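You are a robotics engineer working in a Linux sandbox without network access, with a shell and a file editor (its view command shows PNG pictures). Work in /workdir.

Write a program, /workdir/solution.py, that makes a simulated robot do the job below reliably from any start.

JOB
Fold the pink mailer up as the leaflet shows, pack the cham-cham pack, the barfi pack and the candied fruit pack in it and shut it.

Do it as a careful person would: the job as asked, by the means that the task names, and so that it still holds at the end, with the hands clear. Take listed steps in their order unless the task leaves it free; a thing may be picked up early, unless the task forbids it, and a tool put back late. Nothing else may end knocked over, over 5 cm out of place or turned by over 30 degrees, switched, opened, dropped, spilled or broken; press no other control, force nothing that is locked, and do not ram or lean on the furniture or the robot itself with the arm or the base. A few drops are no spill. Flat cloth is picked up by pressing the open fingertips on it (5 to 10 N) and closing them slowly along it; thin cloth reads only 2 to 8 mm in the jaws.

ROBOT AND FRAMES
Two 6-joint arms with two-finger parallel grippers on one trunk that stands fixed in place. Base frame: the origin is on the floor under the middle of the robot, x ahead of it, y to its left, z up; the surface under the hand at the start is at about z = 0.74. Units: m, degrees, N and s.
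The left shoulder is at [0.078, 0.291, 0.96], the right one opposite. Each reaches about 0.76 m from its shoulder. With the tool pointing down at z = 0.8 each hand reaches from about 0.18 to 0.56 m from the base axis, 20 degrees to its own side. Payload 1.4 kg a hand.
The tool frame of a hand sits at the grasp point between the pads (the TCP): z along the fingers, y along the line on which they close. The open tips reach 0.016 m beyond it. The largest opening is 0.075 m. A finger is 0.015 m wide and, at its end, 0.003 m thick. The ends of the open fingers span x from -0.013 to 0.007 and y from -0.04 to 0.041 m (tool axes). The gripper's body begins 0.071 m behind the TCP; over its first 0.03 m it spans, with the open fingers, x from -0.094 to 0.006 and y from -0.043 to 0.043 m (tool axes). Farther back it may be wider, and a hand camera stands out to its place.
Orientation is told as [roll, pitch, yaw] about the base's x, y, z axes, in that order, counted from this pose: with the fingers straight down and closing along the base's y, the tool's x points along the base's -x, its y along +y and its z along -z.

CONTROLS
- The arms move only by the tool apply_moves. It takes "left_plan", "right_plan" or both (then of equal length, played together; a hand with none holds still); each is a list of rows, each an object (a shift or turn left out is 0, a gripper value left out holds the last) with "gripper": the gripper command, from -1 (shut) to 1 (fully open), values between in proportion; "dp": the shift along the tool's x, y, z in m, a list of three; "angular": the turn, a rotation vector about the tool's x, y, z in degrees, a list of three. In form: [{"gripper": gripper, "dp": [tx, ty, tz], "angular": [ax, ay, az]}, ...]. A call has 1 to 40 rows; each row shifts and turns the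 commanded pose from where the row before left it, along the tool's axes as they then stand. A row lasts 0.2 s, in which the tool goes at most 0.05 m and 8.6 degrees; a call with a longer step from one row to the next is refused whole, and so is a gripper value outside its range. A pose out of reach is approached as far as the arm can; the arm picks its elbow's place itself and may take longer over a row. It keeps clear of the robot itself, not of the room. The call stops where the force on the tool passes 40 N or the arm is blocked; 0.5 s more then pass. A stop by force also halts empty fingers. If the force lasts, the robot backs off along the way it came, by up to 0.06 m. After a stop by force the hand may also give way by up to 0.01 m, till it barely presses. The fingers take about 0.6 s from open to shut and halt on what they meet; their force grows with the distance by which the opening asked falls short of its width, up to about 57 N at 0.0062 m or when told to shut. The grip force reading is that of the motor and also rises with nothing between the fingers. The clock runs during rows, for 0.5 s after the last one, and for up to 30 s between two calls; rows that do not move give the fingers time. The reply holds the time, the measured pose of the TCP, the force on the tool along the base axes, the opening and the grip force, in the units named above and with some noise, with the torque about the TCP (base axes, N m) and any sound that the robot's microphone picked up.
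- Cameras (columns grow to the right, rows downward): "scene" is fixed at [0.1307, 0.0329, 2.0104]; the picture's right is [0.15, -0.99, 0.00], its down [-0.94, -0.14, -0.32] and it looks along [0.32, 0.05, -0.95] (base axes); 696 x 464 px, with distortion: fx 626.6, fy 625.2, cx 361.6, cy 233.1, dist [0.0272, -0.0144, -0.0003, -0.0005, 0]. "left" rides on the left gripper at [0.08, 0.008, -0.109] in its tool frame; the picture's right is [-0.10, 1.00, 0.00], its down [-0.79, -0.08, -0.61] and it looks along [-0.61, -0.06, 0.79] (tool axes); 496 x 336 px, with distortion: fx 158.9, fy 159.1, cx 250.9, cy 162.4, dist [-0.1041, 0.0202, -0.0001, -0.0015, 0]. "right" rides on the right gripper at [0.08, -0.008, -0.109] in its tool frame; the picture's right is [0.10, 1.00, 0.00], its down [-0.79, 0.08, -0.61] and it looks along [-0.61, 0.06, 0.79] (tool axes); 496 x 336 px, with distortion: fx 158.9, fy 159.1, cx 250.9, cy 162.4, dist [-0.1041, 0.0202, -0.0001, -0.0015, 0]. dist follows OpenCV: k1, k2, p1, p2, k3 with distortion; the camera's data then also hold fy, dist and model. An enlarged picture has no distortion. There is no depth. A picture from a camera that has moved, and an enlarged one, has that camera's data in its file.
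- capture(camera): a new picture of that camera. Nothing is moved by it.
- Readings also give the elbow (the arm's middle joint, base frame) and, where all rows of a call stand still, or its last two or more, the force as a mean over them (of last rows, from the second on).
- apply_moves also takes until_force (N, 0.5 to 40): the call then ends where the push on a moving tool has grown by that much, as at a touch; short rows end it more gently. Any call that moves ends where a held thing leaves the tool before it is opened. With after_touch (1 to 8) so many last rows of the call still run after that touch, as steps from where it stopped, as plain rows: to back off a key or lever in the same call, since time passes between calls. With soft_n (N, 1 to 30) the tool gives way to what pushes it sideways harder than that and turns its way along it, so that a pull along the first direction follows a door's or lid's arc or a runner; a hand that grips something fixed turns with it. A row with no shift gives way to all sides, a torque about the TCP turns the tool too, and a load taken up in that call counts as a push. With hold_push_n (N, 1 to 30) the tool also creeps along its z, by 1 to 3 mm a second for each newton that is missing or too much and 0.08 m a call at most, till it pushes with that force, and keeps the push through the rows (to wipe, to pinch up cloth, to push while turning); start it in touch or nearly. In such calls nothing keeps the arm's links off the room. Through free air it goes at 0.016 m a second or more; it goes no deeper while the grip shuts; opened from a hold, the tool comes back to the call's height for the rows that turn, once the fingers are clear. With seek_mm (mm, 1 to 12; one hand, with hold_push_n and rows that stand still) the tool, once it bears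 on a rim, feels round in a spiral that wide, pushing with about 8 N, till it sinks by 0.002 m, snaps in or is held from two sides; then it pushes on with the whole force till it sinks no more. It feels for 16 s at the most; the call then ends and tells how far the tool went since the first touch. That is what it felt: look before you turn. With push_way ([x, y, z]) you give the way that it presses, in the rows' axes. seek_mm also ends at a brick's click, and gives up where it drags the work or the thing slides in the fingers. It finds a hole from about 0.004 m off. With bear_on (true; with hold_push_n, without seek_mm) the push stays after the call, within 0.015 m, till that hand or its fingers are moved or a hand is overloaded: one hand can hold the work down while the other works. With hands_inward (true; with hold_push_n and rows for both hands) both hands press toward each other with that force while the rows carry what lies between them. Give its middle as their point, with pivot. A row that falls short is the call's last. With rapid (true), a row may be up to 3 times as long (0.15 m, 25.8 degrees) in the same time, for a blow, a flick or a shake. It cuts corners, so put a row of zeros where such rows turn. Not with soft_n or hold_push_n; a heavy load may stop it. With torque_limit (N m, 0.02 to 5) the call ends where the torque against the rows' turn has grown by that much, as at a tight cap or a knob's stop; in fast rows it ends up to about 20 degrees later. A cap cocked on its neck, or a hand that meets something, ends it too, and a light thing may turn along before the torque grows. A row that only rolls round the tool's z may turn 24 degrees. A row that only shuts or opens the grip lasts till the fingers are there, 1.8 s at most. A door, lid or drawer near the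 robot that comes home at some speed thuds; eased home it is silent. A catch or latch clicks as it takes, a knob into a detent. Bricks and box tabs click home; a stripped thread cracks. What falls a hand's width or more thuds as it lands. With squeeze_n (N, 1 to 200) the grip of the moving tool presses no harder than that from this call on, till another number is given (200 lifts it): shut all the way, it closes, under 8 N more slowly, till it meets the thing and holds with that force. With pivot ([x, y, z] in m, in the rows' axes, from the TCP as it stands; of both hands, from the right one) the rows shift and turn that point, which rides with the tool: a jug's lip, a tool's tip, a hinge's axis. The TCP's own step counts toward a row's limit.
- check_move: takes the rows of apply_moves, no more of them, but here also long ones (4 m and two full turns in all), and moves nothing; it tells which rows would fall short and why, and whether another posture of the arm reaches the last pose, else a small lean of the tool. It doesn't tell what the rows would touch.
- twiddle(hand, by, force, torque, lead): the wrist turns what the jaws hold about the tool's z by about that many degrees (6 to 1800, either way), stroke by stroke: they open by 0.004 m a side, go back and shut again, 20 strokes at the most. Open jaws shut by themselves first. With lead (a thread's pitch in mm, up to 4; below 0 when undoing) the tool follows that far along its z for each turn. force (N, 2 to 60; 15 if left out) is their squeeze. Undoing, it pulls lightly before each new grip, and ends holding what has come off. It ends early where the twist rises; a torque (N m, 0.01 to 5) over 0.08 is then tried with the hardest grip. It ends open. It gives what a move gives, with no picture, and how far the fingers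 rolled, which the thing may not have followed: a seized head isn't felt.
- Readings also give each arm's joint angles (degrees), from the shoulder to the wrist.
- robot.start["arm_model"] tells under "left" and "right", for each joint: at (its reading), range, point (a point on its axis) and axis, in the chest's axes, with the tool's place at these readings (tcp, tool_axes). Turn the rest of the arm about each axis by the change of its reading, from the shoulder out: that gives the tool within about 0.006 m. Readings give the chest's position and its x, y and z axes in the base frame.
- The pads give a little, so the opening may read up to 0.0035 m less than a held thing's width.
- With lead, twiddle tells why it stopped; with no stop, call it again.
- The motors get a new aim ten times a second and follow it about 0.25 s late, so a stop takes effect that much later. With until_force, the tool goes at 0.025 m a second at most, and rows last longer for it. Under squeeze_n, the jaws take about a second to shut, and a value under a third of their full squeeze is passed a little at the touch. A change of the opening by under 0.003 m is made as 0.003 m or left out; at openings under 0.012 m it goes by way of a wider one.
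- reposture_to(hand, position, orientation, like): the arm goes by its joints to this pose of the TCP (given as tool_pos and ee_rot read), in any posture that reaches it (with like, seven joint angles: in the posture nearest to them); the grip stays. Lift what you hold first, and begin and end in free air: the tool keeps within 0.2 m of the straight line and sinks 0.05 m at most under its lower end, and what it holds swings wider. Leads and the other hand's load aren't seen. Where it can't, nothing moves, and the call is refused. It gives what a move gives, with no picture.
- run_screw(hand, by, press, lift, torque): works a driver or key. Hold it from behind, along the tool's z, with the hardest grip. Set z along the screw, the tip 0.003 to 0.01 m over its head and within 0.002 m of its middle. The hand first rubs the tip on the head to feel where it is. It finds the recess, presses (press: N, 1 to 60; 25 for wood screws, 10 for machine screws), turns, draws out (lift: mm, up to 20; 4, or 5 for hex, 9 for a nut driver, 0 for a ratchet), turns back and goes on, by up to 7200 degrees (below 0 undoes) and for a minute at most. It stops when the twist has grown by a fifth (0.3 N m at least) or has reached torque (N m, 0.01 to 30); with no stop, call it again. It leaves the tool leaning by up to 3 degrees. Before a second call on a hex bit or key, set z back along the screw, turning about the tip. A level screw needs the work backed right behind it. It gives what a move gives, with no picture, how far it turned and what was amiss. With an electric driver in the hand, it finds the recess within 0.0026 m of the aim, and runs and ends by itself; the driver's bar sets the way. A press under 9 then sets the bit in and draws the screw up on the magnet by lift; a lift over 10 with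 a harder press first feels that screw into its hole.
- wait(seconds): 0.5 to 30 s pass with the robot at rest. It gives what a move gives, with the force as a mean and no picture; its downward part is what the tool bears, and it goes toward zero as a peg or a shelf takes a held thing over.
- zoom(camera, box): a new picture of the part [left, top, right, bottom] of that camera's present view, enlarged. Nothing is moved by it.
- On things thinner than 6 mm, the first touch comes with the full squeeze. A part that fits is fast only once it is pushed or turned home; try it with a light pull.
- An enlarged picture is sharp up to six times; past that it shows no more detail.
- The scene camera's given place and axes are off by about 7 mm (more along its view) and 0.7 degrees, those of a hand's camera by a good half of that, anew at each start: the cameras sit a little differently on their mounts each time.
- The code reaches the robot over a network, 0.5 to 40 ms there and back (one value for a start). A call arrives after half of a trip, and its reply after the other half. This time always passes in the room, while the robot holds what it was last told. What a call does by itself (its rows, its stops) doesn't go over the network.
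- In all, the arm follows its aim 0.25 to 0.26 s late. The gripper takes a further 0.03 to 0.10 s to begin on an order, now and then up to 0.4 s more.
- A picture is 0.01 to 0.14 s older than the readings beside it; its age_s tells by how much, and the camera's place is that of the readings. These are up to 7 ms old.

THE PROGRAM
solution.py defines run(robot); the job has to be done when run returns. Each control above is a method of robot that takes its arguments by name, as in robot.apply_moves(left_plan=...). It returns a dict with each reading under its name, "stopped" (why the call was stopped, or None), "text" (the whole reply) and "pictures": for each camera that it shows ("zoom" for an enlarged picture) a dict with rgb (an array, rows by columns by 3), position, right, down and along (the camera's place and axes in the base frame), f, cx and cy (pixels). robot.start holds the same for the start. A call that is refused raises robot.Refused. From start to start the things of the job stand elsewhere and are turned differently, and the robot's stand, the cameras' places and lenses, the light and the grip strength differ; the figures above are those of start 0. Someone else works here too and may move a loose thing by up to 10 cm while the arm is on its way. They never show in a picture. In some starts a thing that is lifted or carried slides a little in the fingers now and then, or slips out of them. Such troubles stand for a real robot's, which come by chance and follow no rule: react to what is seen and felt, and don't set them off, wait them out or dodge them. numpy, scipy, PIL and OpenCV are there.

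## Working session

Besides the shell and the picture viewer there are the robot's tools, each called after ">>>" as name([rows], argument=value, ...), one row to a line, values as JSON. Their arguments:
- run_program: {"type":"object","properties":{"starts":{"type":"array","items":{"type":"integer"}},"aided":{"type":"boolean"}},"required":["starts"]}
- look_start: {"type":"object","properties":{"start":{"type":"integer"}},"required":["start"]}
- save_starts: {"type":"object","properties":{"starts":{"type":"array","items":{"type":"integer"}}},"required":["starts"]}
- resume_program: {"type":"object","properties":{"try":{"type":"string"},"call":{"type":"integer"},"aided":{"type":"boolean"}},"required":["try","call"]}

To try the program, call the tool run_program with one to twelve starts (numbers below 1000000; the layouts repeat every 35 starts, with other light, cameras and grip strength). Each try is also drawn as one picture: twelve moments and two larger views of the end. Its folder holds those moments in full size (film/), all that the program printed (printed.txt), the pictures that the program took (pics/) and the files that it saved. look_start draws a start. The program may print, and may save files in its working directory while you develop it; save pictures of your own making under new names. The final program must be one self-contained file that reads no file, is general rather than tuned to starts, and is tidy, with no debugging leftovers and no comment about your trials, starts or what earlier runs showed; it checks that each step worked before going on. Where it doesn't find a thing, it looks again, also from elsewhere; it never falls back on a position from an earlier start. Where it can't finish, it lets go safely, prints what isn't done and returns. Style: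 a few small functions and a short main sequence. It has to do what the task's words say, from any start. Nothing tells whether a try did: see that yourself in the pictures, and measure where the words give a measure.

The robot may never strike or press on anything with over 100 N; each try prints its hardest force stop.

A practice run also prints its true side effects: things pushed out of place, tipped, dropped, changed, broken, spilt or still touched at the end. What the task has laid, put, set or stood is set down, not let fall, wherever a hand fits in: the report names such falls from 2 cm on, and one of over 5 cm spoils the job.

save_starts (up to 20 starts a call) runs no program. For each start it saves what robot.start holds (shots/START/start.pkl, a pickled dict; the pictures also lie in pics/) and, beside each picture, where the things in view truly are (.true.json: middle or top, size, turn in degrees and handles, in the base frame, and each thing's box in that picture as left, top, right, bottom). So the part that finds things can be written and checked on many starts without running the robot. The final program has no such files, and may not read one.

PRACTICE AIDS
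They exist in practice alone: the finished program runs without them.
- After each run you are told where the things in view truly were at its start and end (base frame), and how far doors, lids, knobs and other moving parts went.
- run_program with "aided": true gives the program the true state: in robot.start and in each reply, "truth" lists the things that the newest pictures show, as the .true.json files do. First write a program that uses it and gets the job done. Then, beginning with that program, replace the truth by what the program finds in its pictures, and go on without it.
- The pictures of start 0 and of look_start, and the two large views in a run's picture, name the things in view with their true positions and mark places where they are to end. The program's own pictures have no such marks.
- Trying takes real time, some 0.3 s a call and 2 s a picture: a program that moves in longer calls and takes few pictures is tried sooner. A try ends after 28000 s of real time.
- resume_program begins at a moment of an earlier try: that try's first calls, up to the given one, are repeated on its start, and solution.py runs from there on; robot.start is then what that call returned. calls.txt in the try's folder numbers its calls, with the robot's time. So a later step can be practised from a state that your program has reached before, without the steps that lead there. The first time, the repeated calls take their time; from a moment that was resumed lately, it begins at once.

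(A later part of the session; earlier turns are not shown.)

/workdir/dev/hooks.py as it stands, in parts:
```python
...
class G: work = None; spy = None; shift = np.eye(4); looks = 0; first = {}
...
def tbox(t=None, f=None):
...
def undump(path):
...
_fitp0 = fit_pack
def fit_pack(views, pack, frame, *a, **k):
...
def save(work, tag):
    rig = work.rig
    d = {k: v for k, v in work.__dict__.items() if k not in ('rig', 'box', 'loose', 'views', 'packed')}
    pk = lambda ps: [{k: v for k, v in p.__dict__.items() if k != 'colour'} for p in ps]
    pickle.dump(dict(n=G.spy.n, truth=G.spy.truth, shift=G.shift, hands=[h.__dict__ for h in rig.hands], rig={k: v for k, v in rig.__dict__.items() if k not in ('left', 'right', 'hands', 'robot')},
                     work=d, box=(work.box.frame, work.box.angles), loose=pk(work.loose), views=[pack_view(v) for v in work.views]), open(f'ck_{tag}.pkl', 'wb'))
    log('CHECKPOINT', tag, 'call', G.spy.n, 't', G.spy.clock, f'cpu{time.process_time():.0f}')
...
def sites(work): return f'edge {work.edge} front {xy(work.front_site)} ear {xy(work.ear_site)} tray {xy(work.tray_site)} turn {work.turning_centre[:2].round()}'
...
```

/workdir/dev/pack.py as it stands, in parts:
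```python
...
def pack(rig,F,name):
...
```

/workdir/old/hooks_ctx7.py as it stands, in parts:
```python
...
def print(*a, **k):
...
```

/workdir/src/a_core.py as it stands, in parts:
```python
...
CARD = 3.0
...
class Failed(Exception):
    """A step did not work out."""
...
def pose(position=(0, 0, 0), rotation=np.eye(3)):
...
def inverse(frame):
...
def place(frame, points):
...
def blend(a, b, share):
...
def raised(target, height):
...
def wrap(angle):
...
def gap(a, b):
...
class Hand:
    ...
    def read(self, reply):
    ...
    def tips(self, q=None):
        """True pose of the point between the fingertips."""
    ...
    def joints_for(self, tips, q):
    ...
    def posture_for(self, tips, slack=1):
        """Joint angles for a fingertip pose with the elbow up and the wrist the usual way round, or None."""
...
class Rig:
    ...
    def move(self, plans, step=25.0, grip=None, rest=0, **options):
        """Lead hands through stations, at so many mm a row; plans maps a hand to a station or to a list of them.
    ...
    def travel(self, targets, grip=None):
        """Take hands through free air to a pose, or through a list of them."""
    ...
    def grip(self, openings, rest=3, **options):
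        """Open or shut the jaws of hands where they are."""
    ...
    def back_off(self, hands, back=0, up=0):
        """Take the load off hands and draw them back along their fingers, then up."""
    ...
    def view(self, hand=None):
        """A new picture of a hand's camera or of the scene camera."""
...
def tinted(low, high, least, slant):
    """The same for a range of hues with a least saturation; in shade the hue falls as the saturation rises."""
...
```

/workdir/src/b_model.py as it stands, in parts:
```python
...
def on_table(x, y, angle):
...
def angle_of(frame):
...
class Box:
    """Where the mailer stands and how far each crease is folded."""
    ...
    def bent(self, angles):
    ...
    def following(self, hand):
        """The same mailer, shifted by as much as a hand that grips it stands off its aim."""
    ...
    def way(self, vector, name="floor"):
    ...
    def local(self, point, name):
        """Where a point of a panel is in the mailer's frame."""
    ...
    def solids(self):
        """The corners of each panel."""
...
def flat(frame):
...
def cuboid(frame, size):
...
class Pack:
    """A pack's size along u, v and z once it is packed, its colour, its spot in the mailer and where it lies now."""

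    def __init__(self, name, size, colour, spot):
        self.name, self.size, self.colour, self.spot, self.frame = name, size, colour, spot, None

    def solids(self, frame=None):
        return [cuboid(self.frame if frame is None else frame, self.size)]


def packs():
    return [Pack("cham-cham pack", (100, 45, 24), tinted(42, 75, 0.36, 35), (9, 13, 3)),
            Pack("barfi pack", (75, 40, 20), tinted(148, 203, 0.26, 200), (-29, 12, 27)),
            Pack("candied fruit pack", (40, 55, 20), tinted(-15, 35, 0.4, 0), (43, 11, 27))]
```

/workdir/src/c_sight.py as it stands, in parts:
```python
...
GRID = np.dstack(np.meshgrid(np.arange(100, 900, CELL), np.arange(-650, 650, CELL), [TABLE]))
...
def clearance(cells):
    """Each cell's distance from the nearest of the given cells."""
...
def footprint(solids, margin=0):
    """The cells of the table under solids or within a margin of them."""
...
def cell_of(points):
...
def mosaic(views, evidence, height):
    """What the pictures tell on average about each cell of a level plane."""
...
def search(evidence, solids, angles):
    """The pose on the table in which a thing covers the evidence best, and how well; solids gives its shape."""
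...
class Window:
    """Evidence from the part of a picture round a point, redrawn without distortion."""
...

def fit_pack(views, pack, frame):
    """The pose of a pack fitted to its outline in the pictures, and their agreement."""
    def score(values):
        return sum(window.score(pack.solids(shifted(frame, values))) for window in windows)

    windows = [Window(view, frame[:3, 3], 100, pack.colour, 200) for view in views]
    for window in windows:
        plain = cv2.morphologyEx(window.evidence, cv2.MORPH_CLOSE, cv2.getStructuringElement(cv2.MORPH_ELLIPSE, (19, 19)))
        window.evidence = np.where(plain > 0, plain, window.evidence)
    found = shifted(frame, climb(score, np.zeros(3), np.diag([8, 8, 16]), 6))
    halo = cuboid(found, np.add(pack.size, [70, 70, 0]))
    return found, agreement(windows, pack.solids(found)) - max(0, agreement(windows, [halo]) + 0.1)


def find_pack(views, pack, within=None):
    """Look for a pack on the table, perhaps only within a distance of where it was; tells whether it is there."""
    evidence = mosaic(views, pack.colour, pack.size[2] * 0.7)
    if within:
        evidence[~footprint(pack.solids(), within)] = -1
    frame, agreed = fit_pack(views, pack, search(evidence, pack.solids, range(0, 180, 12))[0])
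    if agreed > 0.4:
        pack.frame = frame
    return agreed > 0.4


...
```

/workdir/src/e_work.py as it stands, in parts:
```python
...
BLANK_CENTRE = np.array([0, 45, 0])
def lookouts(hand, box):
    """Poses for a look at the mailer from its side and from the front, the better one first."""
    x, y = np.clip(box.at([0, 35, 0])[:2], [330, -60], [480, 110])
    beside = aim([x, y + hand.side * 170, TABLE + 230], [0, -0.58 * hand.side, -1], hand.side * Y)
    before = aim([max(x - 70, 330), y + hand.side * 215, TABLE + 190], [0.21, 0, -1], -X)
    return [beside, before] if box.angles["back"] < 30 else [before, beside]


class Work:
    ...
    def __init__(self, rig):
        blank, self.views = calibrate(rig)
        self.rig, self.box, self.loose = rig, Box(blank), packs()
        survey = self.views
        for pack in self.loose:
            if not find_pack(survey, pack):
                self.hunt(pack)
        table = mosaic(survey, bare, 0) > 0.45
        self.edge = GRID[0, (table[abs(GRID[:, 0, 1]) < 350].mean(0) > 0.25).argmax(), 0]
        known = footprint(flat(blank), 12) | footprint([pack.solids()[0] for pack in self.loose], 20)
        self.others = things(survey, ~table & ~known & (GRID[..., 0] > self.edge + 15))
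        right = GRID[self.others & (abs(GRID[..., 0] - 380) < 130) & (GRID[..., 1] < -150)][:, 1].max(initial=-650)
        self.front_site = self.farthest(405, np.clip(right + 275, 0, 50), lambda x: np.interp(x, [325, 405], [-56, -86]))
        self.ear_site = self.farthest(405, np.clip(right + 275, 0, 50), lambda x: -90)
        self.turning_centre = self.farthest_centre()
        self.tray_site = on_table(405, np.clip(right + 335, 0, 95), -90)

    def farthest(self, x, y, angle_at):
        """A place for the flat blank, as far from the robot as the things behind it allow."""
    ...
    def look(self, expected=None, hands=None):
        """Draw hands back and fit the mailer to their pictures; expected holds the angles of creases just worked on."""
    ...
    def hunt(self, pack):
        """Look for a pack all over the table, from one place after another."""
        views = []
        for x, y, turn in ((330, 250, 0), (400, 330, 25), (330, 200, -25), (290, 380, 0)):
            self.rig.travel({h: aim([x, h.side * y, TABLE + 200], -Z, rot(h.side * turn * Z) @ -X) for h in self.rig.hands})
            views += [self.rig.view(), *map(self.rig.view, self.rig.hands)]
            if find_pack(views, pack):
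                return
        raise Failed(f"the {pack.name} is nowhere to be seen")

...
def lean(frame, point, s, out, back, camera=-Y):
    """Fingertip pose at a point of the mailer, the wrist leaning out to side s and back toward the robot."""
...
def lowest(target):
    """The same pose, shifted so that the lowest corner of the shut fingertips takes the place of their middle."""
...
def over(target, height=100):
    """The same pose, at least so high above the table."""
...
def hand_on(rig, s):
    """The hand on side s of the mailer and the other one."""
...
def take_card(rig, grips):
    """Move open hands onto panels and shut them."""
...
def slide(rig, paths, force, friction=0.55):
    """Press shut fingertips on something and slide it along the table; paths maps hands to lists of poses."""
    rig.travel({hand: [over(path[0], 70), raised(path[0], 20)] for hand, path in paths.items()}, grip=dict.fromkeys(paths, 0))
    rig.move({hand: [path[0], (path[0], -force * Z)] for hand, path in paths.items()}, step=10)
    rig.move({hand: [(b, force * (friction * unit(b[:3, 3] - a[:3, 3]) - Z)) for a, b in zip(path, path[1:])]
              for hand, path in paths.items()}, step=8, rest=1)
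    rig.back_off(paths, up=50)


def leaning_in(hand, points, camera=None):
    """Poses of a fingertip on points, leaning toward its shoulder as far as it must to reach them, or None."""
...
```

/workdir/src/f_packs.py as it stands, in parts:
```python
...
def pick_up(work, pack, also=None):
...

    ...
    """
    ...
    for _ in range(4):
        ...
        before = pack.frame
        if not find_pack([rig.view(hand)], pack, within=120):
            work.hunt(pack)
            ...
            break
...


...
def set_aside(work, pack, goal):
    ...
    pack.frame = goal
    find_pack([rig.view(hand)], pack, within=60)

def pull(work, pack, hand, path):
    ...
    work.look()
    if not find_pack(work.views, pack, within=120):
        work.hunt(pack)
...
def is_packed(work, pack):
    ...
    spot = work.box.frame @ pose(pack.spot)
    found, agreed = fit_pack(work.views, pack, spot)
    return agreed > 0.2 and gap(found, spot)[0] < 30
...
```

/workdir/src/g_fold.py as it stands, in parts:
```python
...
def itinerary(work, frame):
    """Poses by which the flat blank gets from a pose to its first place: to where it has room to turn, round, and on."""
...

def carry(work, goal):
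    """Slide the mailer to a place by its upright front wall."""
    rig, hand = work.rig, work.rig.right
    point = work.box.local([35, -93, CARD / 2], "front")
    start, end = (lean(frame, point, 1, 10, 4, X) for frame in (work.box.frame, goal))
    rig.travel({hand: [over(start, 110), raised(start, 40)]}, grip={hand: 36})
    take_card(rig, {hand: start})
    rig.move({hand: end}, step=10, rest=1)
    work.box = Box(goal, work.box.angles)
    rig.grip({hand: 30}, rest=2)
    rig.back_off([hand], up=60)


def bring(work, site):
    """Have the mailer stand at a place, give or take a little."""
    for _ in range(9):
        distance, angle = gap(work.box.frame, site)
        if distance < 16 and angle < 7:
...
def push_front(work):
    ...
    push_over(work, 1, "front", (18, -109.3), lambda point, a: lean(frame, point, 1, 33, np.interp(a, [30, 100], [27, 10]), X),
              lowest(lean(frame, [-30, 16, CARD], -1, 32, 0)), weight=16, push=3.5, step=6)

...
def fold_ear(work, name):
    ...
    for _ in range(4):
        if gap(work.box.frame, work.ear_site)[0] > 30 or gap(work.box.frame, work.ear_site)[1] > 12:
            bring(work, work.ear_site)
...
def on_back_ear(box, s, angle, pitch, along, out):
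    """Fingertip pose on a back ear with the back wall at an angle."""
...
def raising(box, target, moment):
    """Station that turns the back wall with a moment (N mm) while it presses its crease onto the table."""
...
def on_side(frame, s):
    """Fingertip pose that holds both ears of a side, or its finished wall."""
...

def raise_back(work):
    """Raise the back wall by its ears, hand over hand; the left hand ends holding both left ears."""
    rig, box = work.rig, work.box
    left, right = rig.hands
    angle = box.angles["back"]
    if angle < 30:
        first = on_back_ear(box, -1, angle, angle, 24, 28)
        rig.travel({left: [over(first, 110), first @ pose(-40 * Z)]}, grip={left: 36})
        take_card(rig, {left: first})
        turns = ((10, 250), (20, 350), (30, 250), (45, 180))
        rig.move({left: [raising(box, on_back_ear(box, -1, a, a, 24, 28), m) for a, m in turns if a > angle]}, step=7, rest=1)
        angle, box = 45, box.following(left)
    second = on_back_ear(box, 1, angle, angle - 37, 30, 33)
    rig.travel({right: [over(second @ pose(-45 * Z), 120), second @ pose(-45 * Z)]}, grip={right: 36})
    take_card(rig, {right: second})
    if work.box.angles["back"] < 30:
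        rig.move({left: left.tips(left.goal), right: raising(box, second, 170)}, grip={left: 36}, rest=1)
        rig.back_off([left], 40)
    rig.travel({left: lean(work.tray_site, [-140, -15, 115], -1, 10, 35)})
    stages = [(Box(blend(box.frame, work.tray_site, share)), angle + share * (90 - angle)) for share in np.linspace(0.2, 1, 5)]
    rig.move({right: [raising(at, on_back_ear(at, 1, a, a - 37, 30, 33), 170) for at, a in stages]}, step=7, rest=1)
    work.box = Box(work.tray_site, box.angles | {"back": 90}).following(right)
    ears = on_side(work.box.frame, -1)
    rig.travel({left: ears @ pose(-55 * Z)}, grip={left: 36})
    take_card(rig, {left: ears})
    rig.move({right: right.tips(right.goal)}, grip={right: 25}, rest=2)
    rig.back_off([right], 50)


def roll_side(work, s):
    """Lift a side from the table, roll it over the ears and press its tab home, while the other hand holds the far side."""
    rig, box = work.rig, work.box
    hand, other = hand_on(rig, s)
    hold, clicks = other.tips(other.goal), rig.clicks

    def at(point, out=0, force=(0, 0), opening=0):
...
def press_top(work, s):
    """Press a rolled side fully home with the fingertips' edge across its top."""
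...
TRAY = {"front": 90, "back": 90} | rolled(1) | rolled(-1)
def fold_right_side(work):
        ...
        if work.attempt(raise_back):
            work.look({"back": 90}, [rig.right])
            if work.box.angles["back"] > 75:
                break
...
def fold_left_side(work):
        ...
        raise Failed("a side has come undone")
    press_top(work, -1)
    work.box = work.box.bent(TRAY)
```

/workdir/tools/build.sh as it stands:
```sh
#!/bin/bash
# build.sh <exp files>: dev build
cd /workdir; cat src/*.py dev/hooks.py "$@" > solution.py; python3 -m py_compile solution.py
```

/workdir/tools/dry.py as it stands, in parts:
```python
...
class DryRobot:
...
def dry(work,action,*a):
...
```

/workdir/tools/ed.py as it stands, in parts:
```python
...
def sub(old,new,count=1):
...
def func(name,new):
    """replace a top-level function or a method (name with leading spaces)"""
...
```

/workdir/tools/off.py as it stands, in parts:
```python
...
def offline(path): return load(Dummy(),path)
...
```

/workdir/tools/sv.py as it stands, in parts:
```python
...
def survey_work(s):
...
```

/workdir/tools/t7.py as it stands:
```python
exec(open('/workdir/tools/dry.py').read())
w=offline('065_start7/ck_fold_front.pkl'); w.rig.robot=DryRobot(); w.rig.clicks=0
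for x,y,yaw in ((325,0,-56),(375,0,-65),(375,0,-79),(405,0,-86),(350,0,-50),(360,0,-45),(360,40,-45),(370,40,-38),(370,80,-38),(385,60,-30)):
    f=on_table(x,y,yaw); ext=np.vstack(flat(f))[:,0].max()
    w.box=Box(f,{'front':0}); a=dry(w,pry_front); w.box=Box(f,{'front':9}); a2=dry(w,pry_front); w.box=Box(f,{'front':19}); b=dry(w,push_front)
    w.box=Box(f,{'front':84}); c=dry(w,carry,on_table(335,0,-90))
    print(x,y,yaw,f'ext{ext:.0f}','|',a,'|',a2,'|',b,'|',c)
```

```bash
cd /workdir; cat > /tmp/e.py <<'EOF'
exec(open('/workdir/tools/ed.py').read())
func('drag','''def finger_spots(hand, frames):
    """Points of the blank on a hand's side, well inside its outline, the farthest from its centre first."""
    inner = clearance(~footprint(flat(frames[0]), 5)) > 22
    outward = hand.side * blend(frames[0], frames[-1], 0.5)[1, :3]
    spots = [BLANK_CENTRE + CARD * Z + radius * outward for radius in range(140, 55, -10)]
    return [spot for spot in spots if inner[cell_of(place(frames[0], spot))]]


def drag(work):
    """Slide the flat blank a stage toward its first place under two fingertips."""
    stages = itinerary(work, work.box.frame)[:3]
    frames = [blend(a, b, share) for a, b in zip(stages, stages[1:]) if max(gap(a, b)) > 4 for share in np.linspace(0, 1, 7)[1:]]
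    frames = [stages[0]] + frames
    paths = {}
    for hand in work.rig.hands:
        for spot in finger_spots(hand, frames):
            paths[hand] = paths.get(hand) or leaning_in(hand, [place(frame, spot) for frame in frames])
        if not paths.get(hand):
            raise Failed("the mailer lies out of reach")
    slide(work.rig, paths, force=6)
    work.box = Box(frames[-1], work.box.angles)
''')
sub("for hand, path in paths.items()}, step=8, rest=1)\n    rig.back_off(paths, up=50)","for hand, path in paths.items()}, step=5, rest=1)\n    rig.back_off(paths, up=50)")
func('carry','''def carry(work, goal):
    """Slide the mailer to a place by its upright front wall, turning it where it is nearer to the robot."""
    rig, hand = work.rig, work.rig.right
    point, halfway = work.box.local([35, -93, CARD / 2], "front"), blend(work.box.frame, goal, 0.5)
    halfway[0, 3] = min(work.box.frame[0, 3], goal[0, 3])
    start, *path = (lean(frame, point, 1, 10, 4, X) for frame in (work.box.frame, halfway, goal))
    rig.travel({hand: [over(start, 110), raised(start, 40)]}, grip={hand: 36})
    take_card(rig, {hand: start})
    rig.move({hand: path}, step=10, rest=1)
    work.box = Box(goal, work.box.angles)
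    rig.grip({hand: 30}, rest=2)
    rig.back_off([hand], up=60)
''')
sub("    for _ in range(9):\n        distance, angle","    for _ in range(20):\n        distance, angle")
sub("lowest(lean(frame, [-30, 16, CARD], -1, 32, 0))","lowest(lean(frame, [-30, 16, CARD], -1, 32, -8))")
sub('''self.front_site = self.farthest(405, np.clip(right + 275, 0, 50), lambda x: np.interp(x, [325, 405], [-56, -86]))
        self.ear_site = self.farthest(405, np.clip(right + 275, 0, 50), lambda x: -90)''','''y = np.clip(right + 275, 0, 50)
        self.front_site = self.farthest([on_table(405 - 5 * i, max(y, 2.5 * i), -86 + min(4.5 * i, 46)) for i in range(13)])
        self.ear_site = self.farthest([on_table(x, y, -90) for x in range(405, 320, -5)])''')
func('    farthest','''    def farthest(self, sites):
        """The first of these places for the flat blank that the things behind it leave free, or else the last."""
        return next((site for site in sites if not (footprint(flat(site), 5) & self.others).any()), sites[-1])
''')
func('raising','''def raising(box, target, moment, weight=5):
    """Station that turns the back wall with a moment (N mm) while it presses its crease onto the table."""
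    force = -weight * Z
    torque = (np.cross(box.at([0, 51.5, 1.5]) - target[:3, 3], force) @ box.way(X) + moment) * box.way(X)
    return target, np.r_[force, torque / 1000]
''')
func('raise_back','''def raise_back(work):
    """Raise the back wall by its ears, hand over hand, and shift the mailer to its next place on the way.

    The left hand ends holding both left ears, with the wall a little short of square so that the sides' tops clear it.
    """
    rig, box, there = work.rig, work.box, Box(work.tray_site, work.box.angles)
    left, right = rig.hands
    start, half = box.angles["back"], max(box.angles["back"], 45)

    def first(box, angle):
        return on_back_ear(box, -1, angle, angle, 24, 28)

    def second(box, angle):
        return on_back_ear(box, 1, angle, angle - 37, 30, 33)

    rig.travel({left: [over(first(box, start), 110), first(box, start) @ pose(-40 * Z)]}, grip={left: 36})
    take_card(rig, {left: first(box, start)})
    turns = ((10, 250), (20, 350), (30, 250), (half, 180))
    rig.move({left: [raising(box, first(box, angle), moment) for angle, moment in turns if angle >= start]}, step=7, rest=1)
    ear = second(box.following(left), half)
    rig.travel({right: [over(ear @ pose(-45 * Z), 120), ear @ pose(-45 * Z)]}, grip={right: 36})
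    take_card(rig, {right: ear})
    rig.move({left: raising(there, first(there, half), 90, 2), right: raising(there, second(there, half), 90, 2)}, step=6, rest=2)
    work.box = there
    rig.move({left: first(there, half), right: raising(there, second(there, half), 170)}, grip={left: 36}, rest=1)
    rig.back_off([left], 40)
    rig.travel({left: lean(there.frame, [-140, -15, 115], -1, 10, 35)})
    rig.move({right: [raising(there, second(there, angle), 170) for angle in np.linspace(half, 88, 6)]}, step=7, rest=1)
    work.box = there.bent({"back": 88}).following(right)
    ears = on_side(work.box.frame, -1)
    rig.travel({left: ears @ pose(-55 * Z)}, grip={left: 36})
    take_card(rig, {left: ears})
    rig.move({right: right.tips(right.goal)}, grip={right: 25}, rest=2)
    rig.back_off([right], 50)
''')
sub('''            work.look({"back": 90}, [rig.right])
            if work.box.angles["back"] > 75:''','''            work.look({"back": 88}, [rig.right])
            if work.box.angles["back"] > 75:''')
sub('''    press_top(work, -1)
    work.box = work.box.bent(TRAY)
''','''    press_top(work, -1)
    work.box = work.box.bent(TRAY)
    work.look()
''')
sub('''    """A pack's size along u, v and z once it is packed, its colour, its spot in the mailer and where it lies now."""

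    def __init__(self, name, size, colour, spot):
        self.name, self.size, self.colour, self.spot, self.frame = name, size, colour, spot, None
''','''    """A pack: its size along u, v and z and its spot once packed, its colour on the table and in the mailer, its pose."""

    def __init__(self, name, size, spot, colour, shaded):
        self.name, self.size, self.spot, self.colour, self.shaded, self.frame = name, size, spot, colour, shaded, None
''')
func('packs','''def packs():
    return [Pack("cham-cham pack", (100, 45, 24), (9, 13, 3), tinted(42, 75, 0.36, 35), tinted(31, 80, 0.36, 0)),
            Pack("barfi pack", (75, 40, 20), (-29, 12, 27), tinted(148, 203, 0.26, 200), tinted(100, 203, 0.22, 0)),
            Pack("candied fruit pack", (40, 55, 20), (43, 11, 27), tinted(-15, 35, 0.4, 0), tinted(2, 30, 0.45, 0))]
''')
sub('''def fit_pack(views, pack, frame):''','''def fit_pack(views, pack, frame, colour):''')
sub("100, pack.colour, 200)","100, colour, 200)")
func('find_pack','''def find_pack(views, pack, cells):
    """Look for a pack on these cells of the table; tells whether it is there."""
    evidence = np.where(cells, mosaic(views, pack.colour, pack.size[2] * 0.7), -1)
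    frame, agreed = fit_pack(views, pack, search(evidence, pack.solids, range(0, 180, 12))[0], pack.colour)
    if agreed > 0.4:
        pack.frame = frame
    return agreed > 0.4
''')
sub("if not find_pack(survey, pack):","if not find_pack(survey, pack, ~self.others):")
sub("self.rig, self.box, self.loose = rig, Box(blank), packs()","self.rig, self.box, self.loose, self.others = rig, Box(blank), packs(), np.zeros(GRID.shape[:2], bool)")
sub("if find_pack(views, pack):","if find_pack(views, pack, ~(self.others & (abs(GRID[..., 1]) > 450))):")
sub("find_pack([rig.view(hand)], pack, within=120)","find_pack([rig.view(hand)], pack, pack.vicinity(120))")
sub("find_pack([rig.view(hand)], pack, within=60)","find_pack([rig.view(hand)], pack, pack.vicinity(60))")
sub("find_pack(work.views, pack, within=120)","find_pack(work.views, pack, pack.vicinity(120))")
sub('''        return [cuboid(self.frame if frame is None else frame, self.size)]
''','''        return [cuboid(self.frame if frame is None else frame, self.size)]

    def vicinity(self, distance):
        return footprint(self.solids(), distance)
''')
sub("fit_pack(work.views, pack, spot)","fit_pack(work.views, pack, spot, pack.shaded)")
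EOF
python3 /tmp/e.py; sed -i "s/if k != 'colour'}/if k not in ('colour', 'shaded')}/" dev/hooks.py; cat > tools/c3.py <<'EOF'
exec(open('/workdir/tools/off.py').read())
import sys
for f in sorted(glob.glob('/workdir/runs/'+sys.argv[1]+'/pack_*.pkl')):
    d=undump(f); G.shift=d['shift']; t=tbox(d['truth'],d['fresh']); p=[p for p in packs() if p.name==d['name']][0]
    if t is None or d['frame'][2,3]<741: continue
    fr,a=_fitp0(d['views'],p,d['frame'],p.shaded); tr_=d['truth'][p.name]
    print(f[14:],p.name[:5],len(d['views']),round(a,2),place(inverse(t.frame),fr[:3,3]),round(wrap(angle_of(fr)-angle_of(t.frame))),'true',place(inverse(t.frame)@G.shift,np.array(tr_['centre'])*1000),tr_['tilt'])
EOF
python3 tools/c3.py '06[35]_*'; sed -i 's/^for x,y,yaw in .*/for x,y,yaw in [(405-5*i,max(y,2.5*i),-86+min(4.5*i,46)) for i in (0,3,6,8,10,12) for y in (0,50)]:/' tools/t7.py; python3 tools/t7.py
```

```text
063_start9/pack_249.pkl cham- 4 0.46 [13.  17.4  3. ] 0 true [10.8 13.4 15. ] 0
063_start9/pack_268.pkl barfi 4 -0.98 [-29.9  55.9  27. ] -3 true [-318.7   31.3   10. ] 0
063_start9/pack_287.pkl barfi 4 0.29 [-38.9  13.4  27. ] -4 true [-29.9   2.1  55. ] 31
063_start9/pack_305.pkl barfi 4 0.29 [-37.2  13.3  27. ] -5 true [-29.9   2.1  55. ] 31
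063_start9/pack_319.pkl barfi 4 0.28 [-38.9  12.3  27. ] -5 true [-29.9   2.1  55. ] 31
065_start1/pack_294.pkl cham- 2 0.0 [ 16.6 186.    3. ] 0 true [288.1  26.4  12. ] 0
065_start1/pack_313.pkl cham- 4 0.56 [10.7 13.7  3. ] 1 true [ 8.9 10.3 15. ] 0
065_start1/pack_328.pkl barfi 4 0.65 [-32.5   7.9  27. ] 0 true [-29.7   4.4  37. ] 0
065_start1/pack_346.pkl barfi 4 0.64 [-33.3   7.6  27. ] -1 true [-29.7   4.4  37. ] 0
065_start1/pack_364.pkl barfi 4 0.65 [-31.5   7.4  27. ] -1 true [-29.7   4.4  37. ] 0
065_start1/pack_382.pkl barfi 4 0.65 [-31.3   7.4  27. ] -1 true [-29.7   4.4  37. ] 0
065_start34/pack_228.pkl cham- 2 0.0 [ 15.7 173.8   3. ] 0 true [309. -43.  12.] 0
065_start34/pack_247.pkl cham- 4 0.63 [ 6.3 16.   3. ] 2 true [ 4.8 13.1 15. ] 0
065_start34/pack_264.pkl barfi 4 0.68 [-30.9   7.7  27. ] -1 true [-28.1   4.7  37. ] 0
065_start34/pack_276.pkl candi 2 0.78 [41.1  9.4 27. ] 3 true [39.9  6.5 37. ] 0
405 0 -86.0 ext670 | ok  rT35 | ok  rT34 | ok  hh30 lz33 rT32 | ok  
405 50 -86.0 ext670 | ok  lj47 rT37 | ok  lj47 rT35 rj47 | ok  hh30 lj49 lz33 rT31 | ok  lj47
390 7.5 -72.5 ext657 | ok  rT20 | ok  rT20 rj44 | ok  hh30 lz33 rT28 | ok  
390 50 -72.5 ext657 | ok  lj48 rT20 | ok  lj48 rT21 | ok  hh30 lz33 rT27 | ok  lj48
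375 15.0 -59.0 ext630 | ok  rT13 | ok  rT16 rj49 | ok  hh30 lT49 lz33 rT26 | ok  
375 50 -59.0 ext630 | ok  lj49 rT14 rj49 | ok  lj49 rT16 rj44 | ok  hh30 lT50 lz33 rT25 | ok  lj49
365 20.0 -50.0 ext604 | ok  rT15 | ok  rT19 rj46 | ok  hh30 lT28 lz33 rT29 | ok  
365 50 -50.0 ext604 | ok  lj49 rT15 rj47 | ok  lj49 rT19 rj41 | ok  hh30 lT30 lz33 rT29 | ok  lj49
355 25.0 -41.0 ext573 | ok  rT20 rj49 | ok  rT25 rj43 | ok  hh30 lT10 lz33 rT37 rj68 | ok  
355 50 -41.0 ext573 | ok  lj49 rT20 rj45 | ok  lj49 rT25 rj410 | ok  hh30 lT12 lz33 rT37 | ok  lj49
345 30.0 -40 ext562 | ok  rT13 rj410 | ok  rT18 rj44 | ok  hh30 lT0 lz33 rT29 rj69 | ok  
345 50 -40 ext562 | ok  lj410 rT13 rj47 | ok  lj410 rT18 rj40 | ok  hh30 lT2 lz33 rT29 | ok  lj410
```

```bash
cd /workdir; grep -A26 "^PACK #268" runs/063_start9/log.txt | cut -c1-200 | sed -E 's/\| .*//; s/cpu.*chamin/chamin/' ; python3 - <<'EOF'
exec(open('/workdir/tools/off.py').read())
from PIL import Image
d=undump('runs/063_start9/pack_287.pkl'); G.shift=d['shift']; t=tbox(d['truth'],d['fresh']); print({n:v for n,v in d['truth'].items() if 'pack' in n})
Image.fromarray(np.hstack([np.uint8(np.clip(Window(v,t.at([0,0,35]),115,lambda c:c,250).evidence*1.3,0,255)) for v in d['views']])).save('/tmp/a.png')
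EOF
```

```text
PACK #268 barfi agreed -0.97 [392 45 y-92] err [ 111.6 -248.3   20.5]
#269 t568 hunt:866 l[-255 -25 200] e[0 -1 0] r0 w0.0 r[245 -52 202] e[1 1 2] r1 w0.0 
PACK #272 barfi agreed 0.86 [387 321 y160] err [4.3 5.7 2. ]
TRY put_in barfi pack
#273 t571 pick_up:1006 l[-323 35 77] e[-1 -2 -2] r0 w75.1 
PACK #274 barfi agreed 0.78 [387 319 y159] err [4.9 3.9 1. ]
#275 t572 pick_up:1015 l[-320 35 10] e[0 -2 1] r0 w62.1 
#276 t576 pick_up:1016 l[-319 34 8] e[2 -3 -1] r1 w39.4 
#277 t577 pick_up:1017 l[-318 37 30] e[2 0 1] r1 w39.4 
#278 t582 put_in:1120 l[-31 -8 92] e[0 -3 -3] r1 w39.4 
#279 t584 put_in:1122 l[-27 4 54] e[2 -6 12] r1 w39.7 
#280 t586 put_in:1123 l[-26 4 55] e[3 -6 13] r1 w46.7 
#281 t589 put_in:1124 l[-158 -33 117] e[0 0 2] r1 w46.7 
#282 t593 look:854 l[-218 -24 190] e[-1 1 0] r0 w0.0 r[212 -43 190] e[0 -1 0] r0 w0.0 
LOOK #284 agreed 0.72 [373 1 y-89] moved [-2.   1.5 -1.4] err [-1.8  2.9 -1.1] chamin[12. 14. 15.]y1 barfin[-30.   2.  55.]y10t31 cand[ 447. -298.  750.]y144
#285 t597 look:854 l[-169 43 230] e[1 0 0] r0 w0.0 r[172 31 228] e[2 1 -2] r0 w0.0 
LOOK #287 agreed 0.65 [373 0 y-88] moved [-1.5  1.8 -1. ] err [-1.3  3.2 -0.7] chamin[12. 14. 15.]y1 barfin[-30.   2.  55.]y10t31 cand[ 447. -298.  750.]y144
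PACK #287 barfi agreed -0.13 [382 44 y-93] err [-12.2  13.  -15. ]
#288 t602 hunt:866 l[-253 -31 202] e[-1 0 2] r0 w0.0 r[248 -51 201] e[1 -1 1] r0 w0.0 
PACK #291 barfi agreed 0.12 [389 29 y92] err [  3.2  17.4 -10. ]
#292 t603 hunt:866 l[-331 42 198] e[-1 1 -2] r0 w0.0 r[332 15 199] e[2 -3 -1] r0 w0.0 
PACK #295 barfi agreed 0.83 [520 666 y48] err [-591.8  277.8   36. ]
TRY put_in barfi pack
FAILED put_in Failed there is no room to grip the barfi pack
#296 t605 release:886 l[-330 43 198] e[0 0 0] r0 w20.0 
#297 t606 release:887 l[-330 43 237] e[1 0 -2] r0 w20.0 
#298 t608 release:886 r[333 14 200] e[1 -2 0] r0 w20.0 
{'cham-cham pack': {'name': 'cham-cham pack', 'centre': [0.395, -0.01, 0.755], 'size': [0.1, 0.045, 0.024], 'yaw': -87.0, 'tilt': 0, 'foot_top_z': [0.743, 0.767]}, 'barfi pack': {'name': 'barfi pack', 'centre': [0.382, 0.031, 0.795], 'size': [0.075, 0.04, 0.02], 'yaw': -78.0, 'tilt': 31, 'foot_top_z': [0.767, 0.823]}, 'candied fruit pack': {'name': 'candied fruit pack', 'centre': [0.458, -0.296, 0.75], 'size': [0.055, 0.04, 0.02], 'yaw': 144.0, 'tilt': 0, 'foot_top_z': [0.74, 0.76]}}
```

View /tmp/a.png

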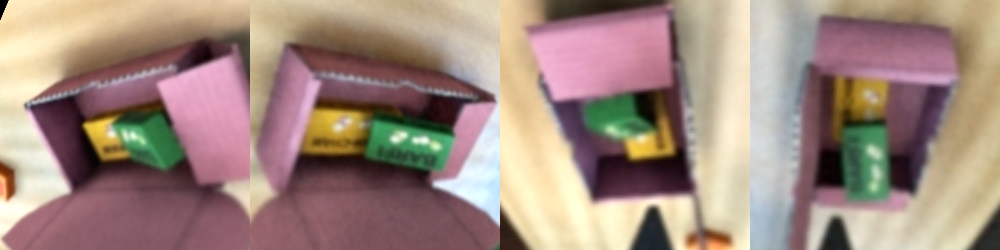

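```bash
cd /workdir; cat > tools/t7.py <<'EOF'
exec(open('/workdir/tools/dry.py').read())
w=offline('065_start7/ck_fold_front.pkl'); w.rig.robot=DryRobot(); w.rig.clicks=0
A={'front':84,('front ear',1):92,('front ear',-1):92,('back ear',1):96,('back ear',-1):96}
for x,y,yaw,ty in ((330,0,-90,0),(330,0,-84,0),(350,50,-90,95),(405,50,-80,95),(405,0,-98,0)):
    f=on_table(x,y,yaw); w.tray_site=on_table(405,ty,-90); r=[]
    w.box=Box(f,A); r.append(dry(w,raise_back)); w.box=Box(w.tray_site,A|{'back':52}); r.append(dry(w,raise_back))
    for s in (1,-1):
        w.box=Box(f,{'front':84,('front ear',s):8}); r.append(dry(w,turn_front_ear,s))
        w.box=Box(f,{'front':84}); r.append(dry(w,pry,hand_on(w.rig,s)[0],(s*133.5,74),s*X,-Y,10,19,26,12,2))
        w.box=Box(f,{'front':84,('back ear',s):10}); r.append(dry(w,push_back_ear,s))
    print(x,y,yaw,' | '.join(r))
for s in S:
    w,d=survey_work(s); w.rig.robot=DryRobot(); w.rig.clicks=0; r=[]
    for k in range(6):
        r.append(dry(w,drag))
        if max(gap(w.box.frame,w.front_site))<5: break
    print(s,sites(w),' | '.join(r))
EOF
python3 tools/t7.py; tools/build.sh
```

```text
330 0 -90 ok  hh30 lT28 rT46 rz30 | ok  hh30 lT44 lz32 rT46 rz30 | ok  rj65 | ok   | ok  hh28 | ok  lj65 | ok   | ok  hh28
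330 0 -84 ok  hh30 lT19 rT46 rz30 | ok  hh30 lT44 lz32 rT46 rz30 | ok  lT53 | ok   | ok  hh28 | ok  lT49 lj61 | ok   | ok  hh28
350 50 -90 ok  hh23 lT40 rT46 rz30 | ok  hh23 lT40 lz32 rT46 rz30 | ok  rj64 | ok   | ok  hh28 | ok   | ok   | ok  hh28
405 50 -80 ok  hh23 lT40 lj48 rT46 rz30 | ok  hh23 lT40 lz32 rT46 rz30 | ok  lj49 | ok  lj47 | ok  hh29 lj410 rj3-0 rj46 | ok  lj48 lj67 | ok  lj410 | ok  hh28 lj49 rj3-0
405 0 -98 FAIL left hand cannot reach [492.  74. 850.]  | ok  hh30 lT44 lz32 rT46 rz30 | ok  rj61 | ok   | ok  hh28 | ok   | ok   | ok  hh28
0 edge 285.0 front [405 0 y-86] ear [405 0 y-90] tray [405 30 y-90] turn [450.   3.] ok  lj410 | ok   | ok  
1 edge 185.0 front [380 12 y-64] ear [375 0 y-90] tray [405 0 y-90] turn [415.  33.] ok  lT48 rT33 | ok  lT46 | ok  lT51 | ok  
7 edge 190.0 front [355 25 y-41] ear [330 0 y-90] tray [405 0 y-90] turn [350.  59.] ok  rT29
9 edge 175.0 front [375 15 y-59] ear [335 0 y-90] tray [405 0 y-90] turn [384.  38.] ok  lT51 rT23 | ok  
10 edge 225.0 front [405 0 y-86] ear [405 0 y-90] tray [405 30 y-90] turn [450.   3.] ok   | ok  
14 edge 240.0 front [405 0 y-86] ear [405 0 y-90] tray [405 0 y-90] turn [450.   3.] ok  
15 edge 185.0 front [360 22 y-46] ear [350 0 y-90] tray [405 0 y-90] turn [382.  54.] ok  lT40 rT36 | ok  
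19 edge 335.0 front [405 0 y-86] ear [405 0 y-90] tray [405 0 y-90] turn [450.   3.] ok  lj44
27 edge 330.0 front [405 0 y-86] ear [405 0 y-90] tray [405 0 y-90] turn [450.   3.] ok  lj48 | ok   | ok  
28 edge 245.0 front [405 20 y-86] ear [405 20 y-90] tray [405 80 y-90] turn [450.  23.] ok  lj49
29 edge 335.0 front [405 0 y-86] ear [405 0 y-90] tray [405 25 y-90] turn [450.   3.] ok   | ok   | ok  Traceback (most recent call last):
  File "/workdir/tools/t7.py", line 15, in <module>
    r.append(dry(w,drag))
             ~~~^^^^^^^^
  File "<string>", line 24, in dry
  File "<string>", line 126, in chain
TypeError: unsupported operand type(s) for -: 'NoneType' and 'float'
```

```bash
cd /workdir; cat > /tmp/e.py <<'EOF'
exec(open('/workdir/tools/ed.py').read())
sub('''[on_table(405 - 5 * i, max(y, 2.5 * i), -86 + min(4.5 * i, 46)) for i in range(13)]''','''[on_table(400 - 5 * i, max(y, 2.5 * i), -86 + min(5 * i, 46)) for i in range(12)]''')
sub("for x in range(405, 320, -5)","for x in range(385, 320, -5)")
sub("if gap(work.box.frame, work.ear_site)[0] > 30 or gap(work.box.frame, work.ear_site)[1] > 12:","if np.greater(gap(work.box.frame, work.ear_site), (22, 8)).any():")
EOF
python3 /tmp/e.py; cat > tools/t9.py <<'EOF'
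exec(open('/workdir/tools/off.py').read())
w=offline('065_start7/ck_fold_front.pkl')
for h in w.rig.hands:
  for k in (0,1):
    print(h.name,k)
    for x in (330,400,440,480):
        r=''
        for y in (-60,0,50,110):
            b=Box(on_table(x-35,y,-90)); T=lookouts(h,b)[k]; q=h.posture_for(T,10)
            r+=f' {y}:'+('none' if q is None else f'{q[2]:.0f},{q[3]:.0f},{q[5]:.0f}m{h.joints_for(T,q)[1]:.0f}')
        print(' ',x,r)
print(w.rig.left.range.tolist())
EOF
python3 tools/t9.py
```

```text
left 0
  330  -60:101,63,-61m0 0:104,68,-73m0 50:105,74,-84m0 110:102,82,-99m0
  400  -60:84,68,-66m0 0:87,72,-76m0 50:87,77,-86m0 110:85,83,-97m0
  440  -60:70,73,-68m0 0:74,76,-78m0 50:74,81,-86m0 110:72,87,-97m0
  480  -60:53,80,-70m0 0:57,83,-79m0 50:58,86,-87m0 110:none
left 1
  330  -60:105,60,26m0 0:110,59,16m0 50:113,58,6m0 110:113,58,-6m0
  400  -60:105,60,26m0 0:110,59,16m0 50:113,58,6m0 110:113,58,-6m0
  440  -60:95,61,23m0 0:101,59,14m0 50:104,59,5m0 110:104,59,-5m0
  480  -60:85,63,21m0 0:91,61,12m0 50:93,60,5m0 110:93,60,-5m0
right 0
  330  -60:105,75,-87m0 0:104,68,-73m0 50:102,63,-63m0 110:97,58,-53m0
  400  -60:87,77,-88m0 0:87,72,-77m0 50:85,68,-68m0 110:79,65,-59m0
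  440  -60:75,81,-88m0 0:74,76,-78m0 50:72,73,-70m0 110:65,71,-62m0
  480  -60:58,86,-89m0 0:58,82,-79m0 50:54,80,-72m0 110:45,80,-64m0
right 1
  330  -60:113,58,4m0 0:110,58,16m0 50:106,59,24m0 110:98,61,33m0
  400  -60:113,58,4m0 0:110,58,16m0 50:106,59,24m0 110:98,61,33m0
  440  -60:104,58,3m0 0:101,59,13m0 50:97,60,21m0 110:89,63,30m0
  480  -60:94,60,3m0 0:91,61,12m0 50:86,62,19m0 110:77,66,27m0
[[-148.0, 173.0], [-88.0, 118.0], [18.0, 175.0], [-88.0, 88.0], [2.0, 178.0], [-118.0, 118.0]]
```

```bash
cd /workdir; python3 - <<'EOF'
exec(open('/workdir/tools/ed.py').read())
sub("[0, -0.58 * hand.side, -1], hand.side * Y)","[(x - 300) / 800, -0.58 * hand.side, -1], hand.side * Y)")
EOF
python3 tools/t9.py | sed -n '1,5p;11,15p'; tools/build.sh
```

```text
left 0
  330  -60:103,60,-60m0 0:106,66,-72m0 50:107,72,-84m0 110:104,80,-99m0
  400  -60:93,59,-65m0 0:96,63,-76m0 50:96,68,-85m0 110:94,74,-98m0
  440  -60:85,58,-68m0 0:89,62,-77m0 50:89,66,-86m0 110:87,72,-97m0
  480  -60:77,58,-70m0 0:81,61,-78m0 50:81,65,-86m0 110:79,71,-96m0
right 0
  330  -60:107,73,-87m0 0:106,66,-73m0 50:104,60,-62m0 110:99,56,-52m0
  400  -60:96,68,-88m0 0:96,62,-76m0 50:94,59,-67m0 110:88,56,-58m0
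  440  -60:89,66,-88m0 0:89,61,-77m0 50:86,58,-69m0 110:80,56,-61m0
  480  -60:81,65,-88m0 0:81,60,-79m0 50:78,58,-71m0 110:72,57,-64m0
```

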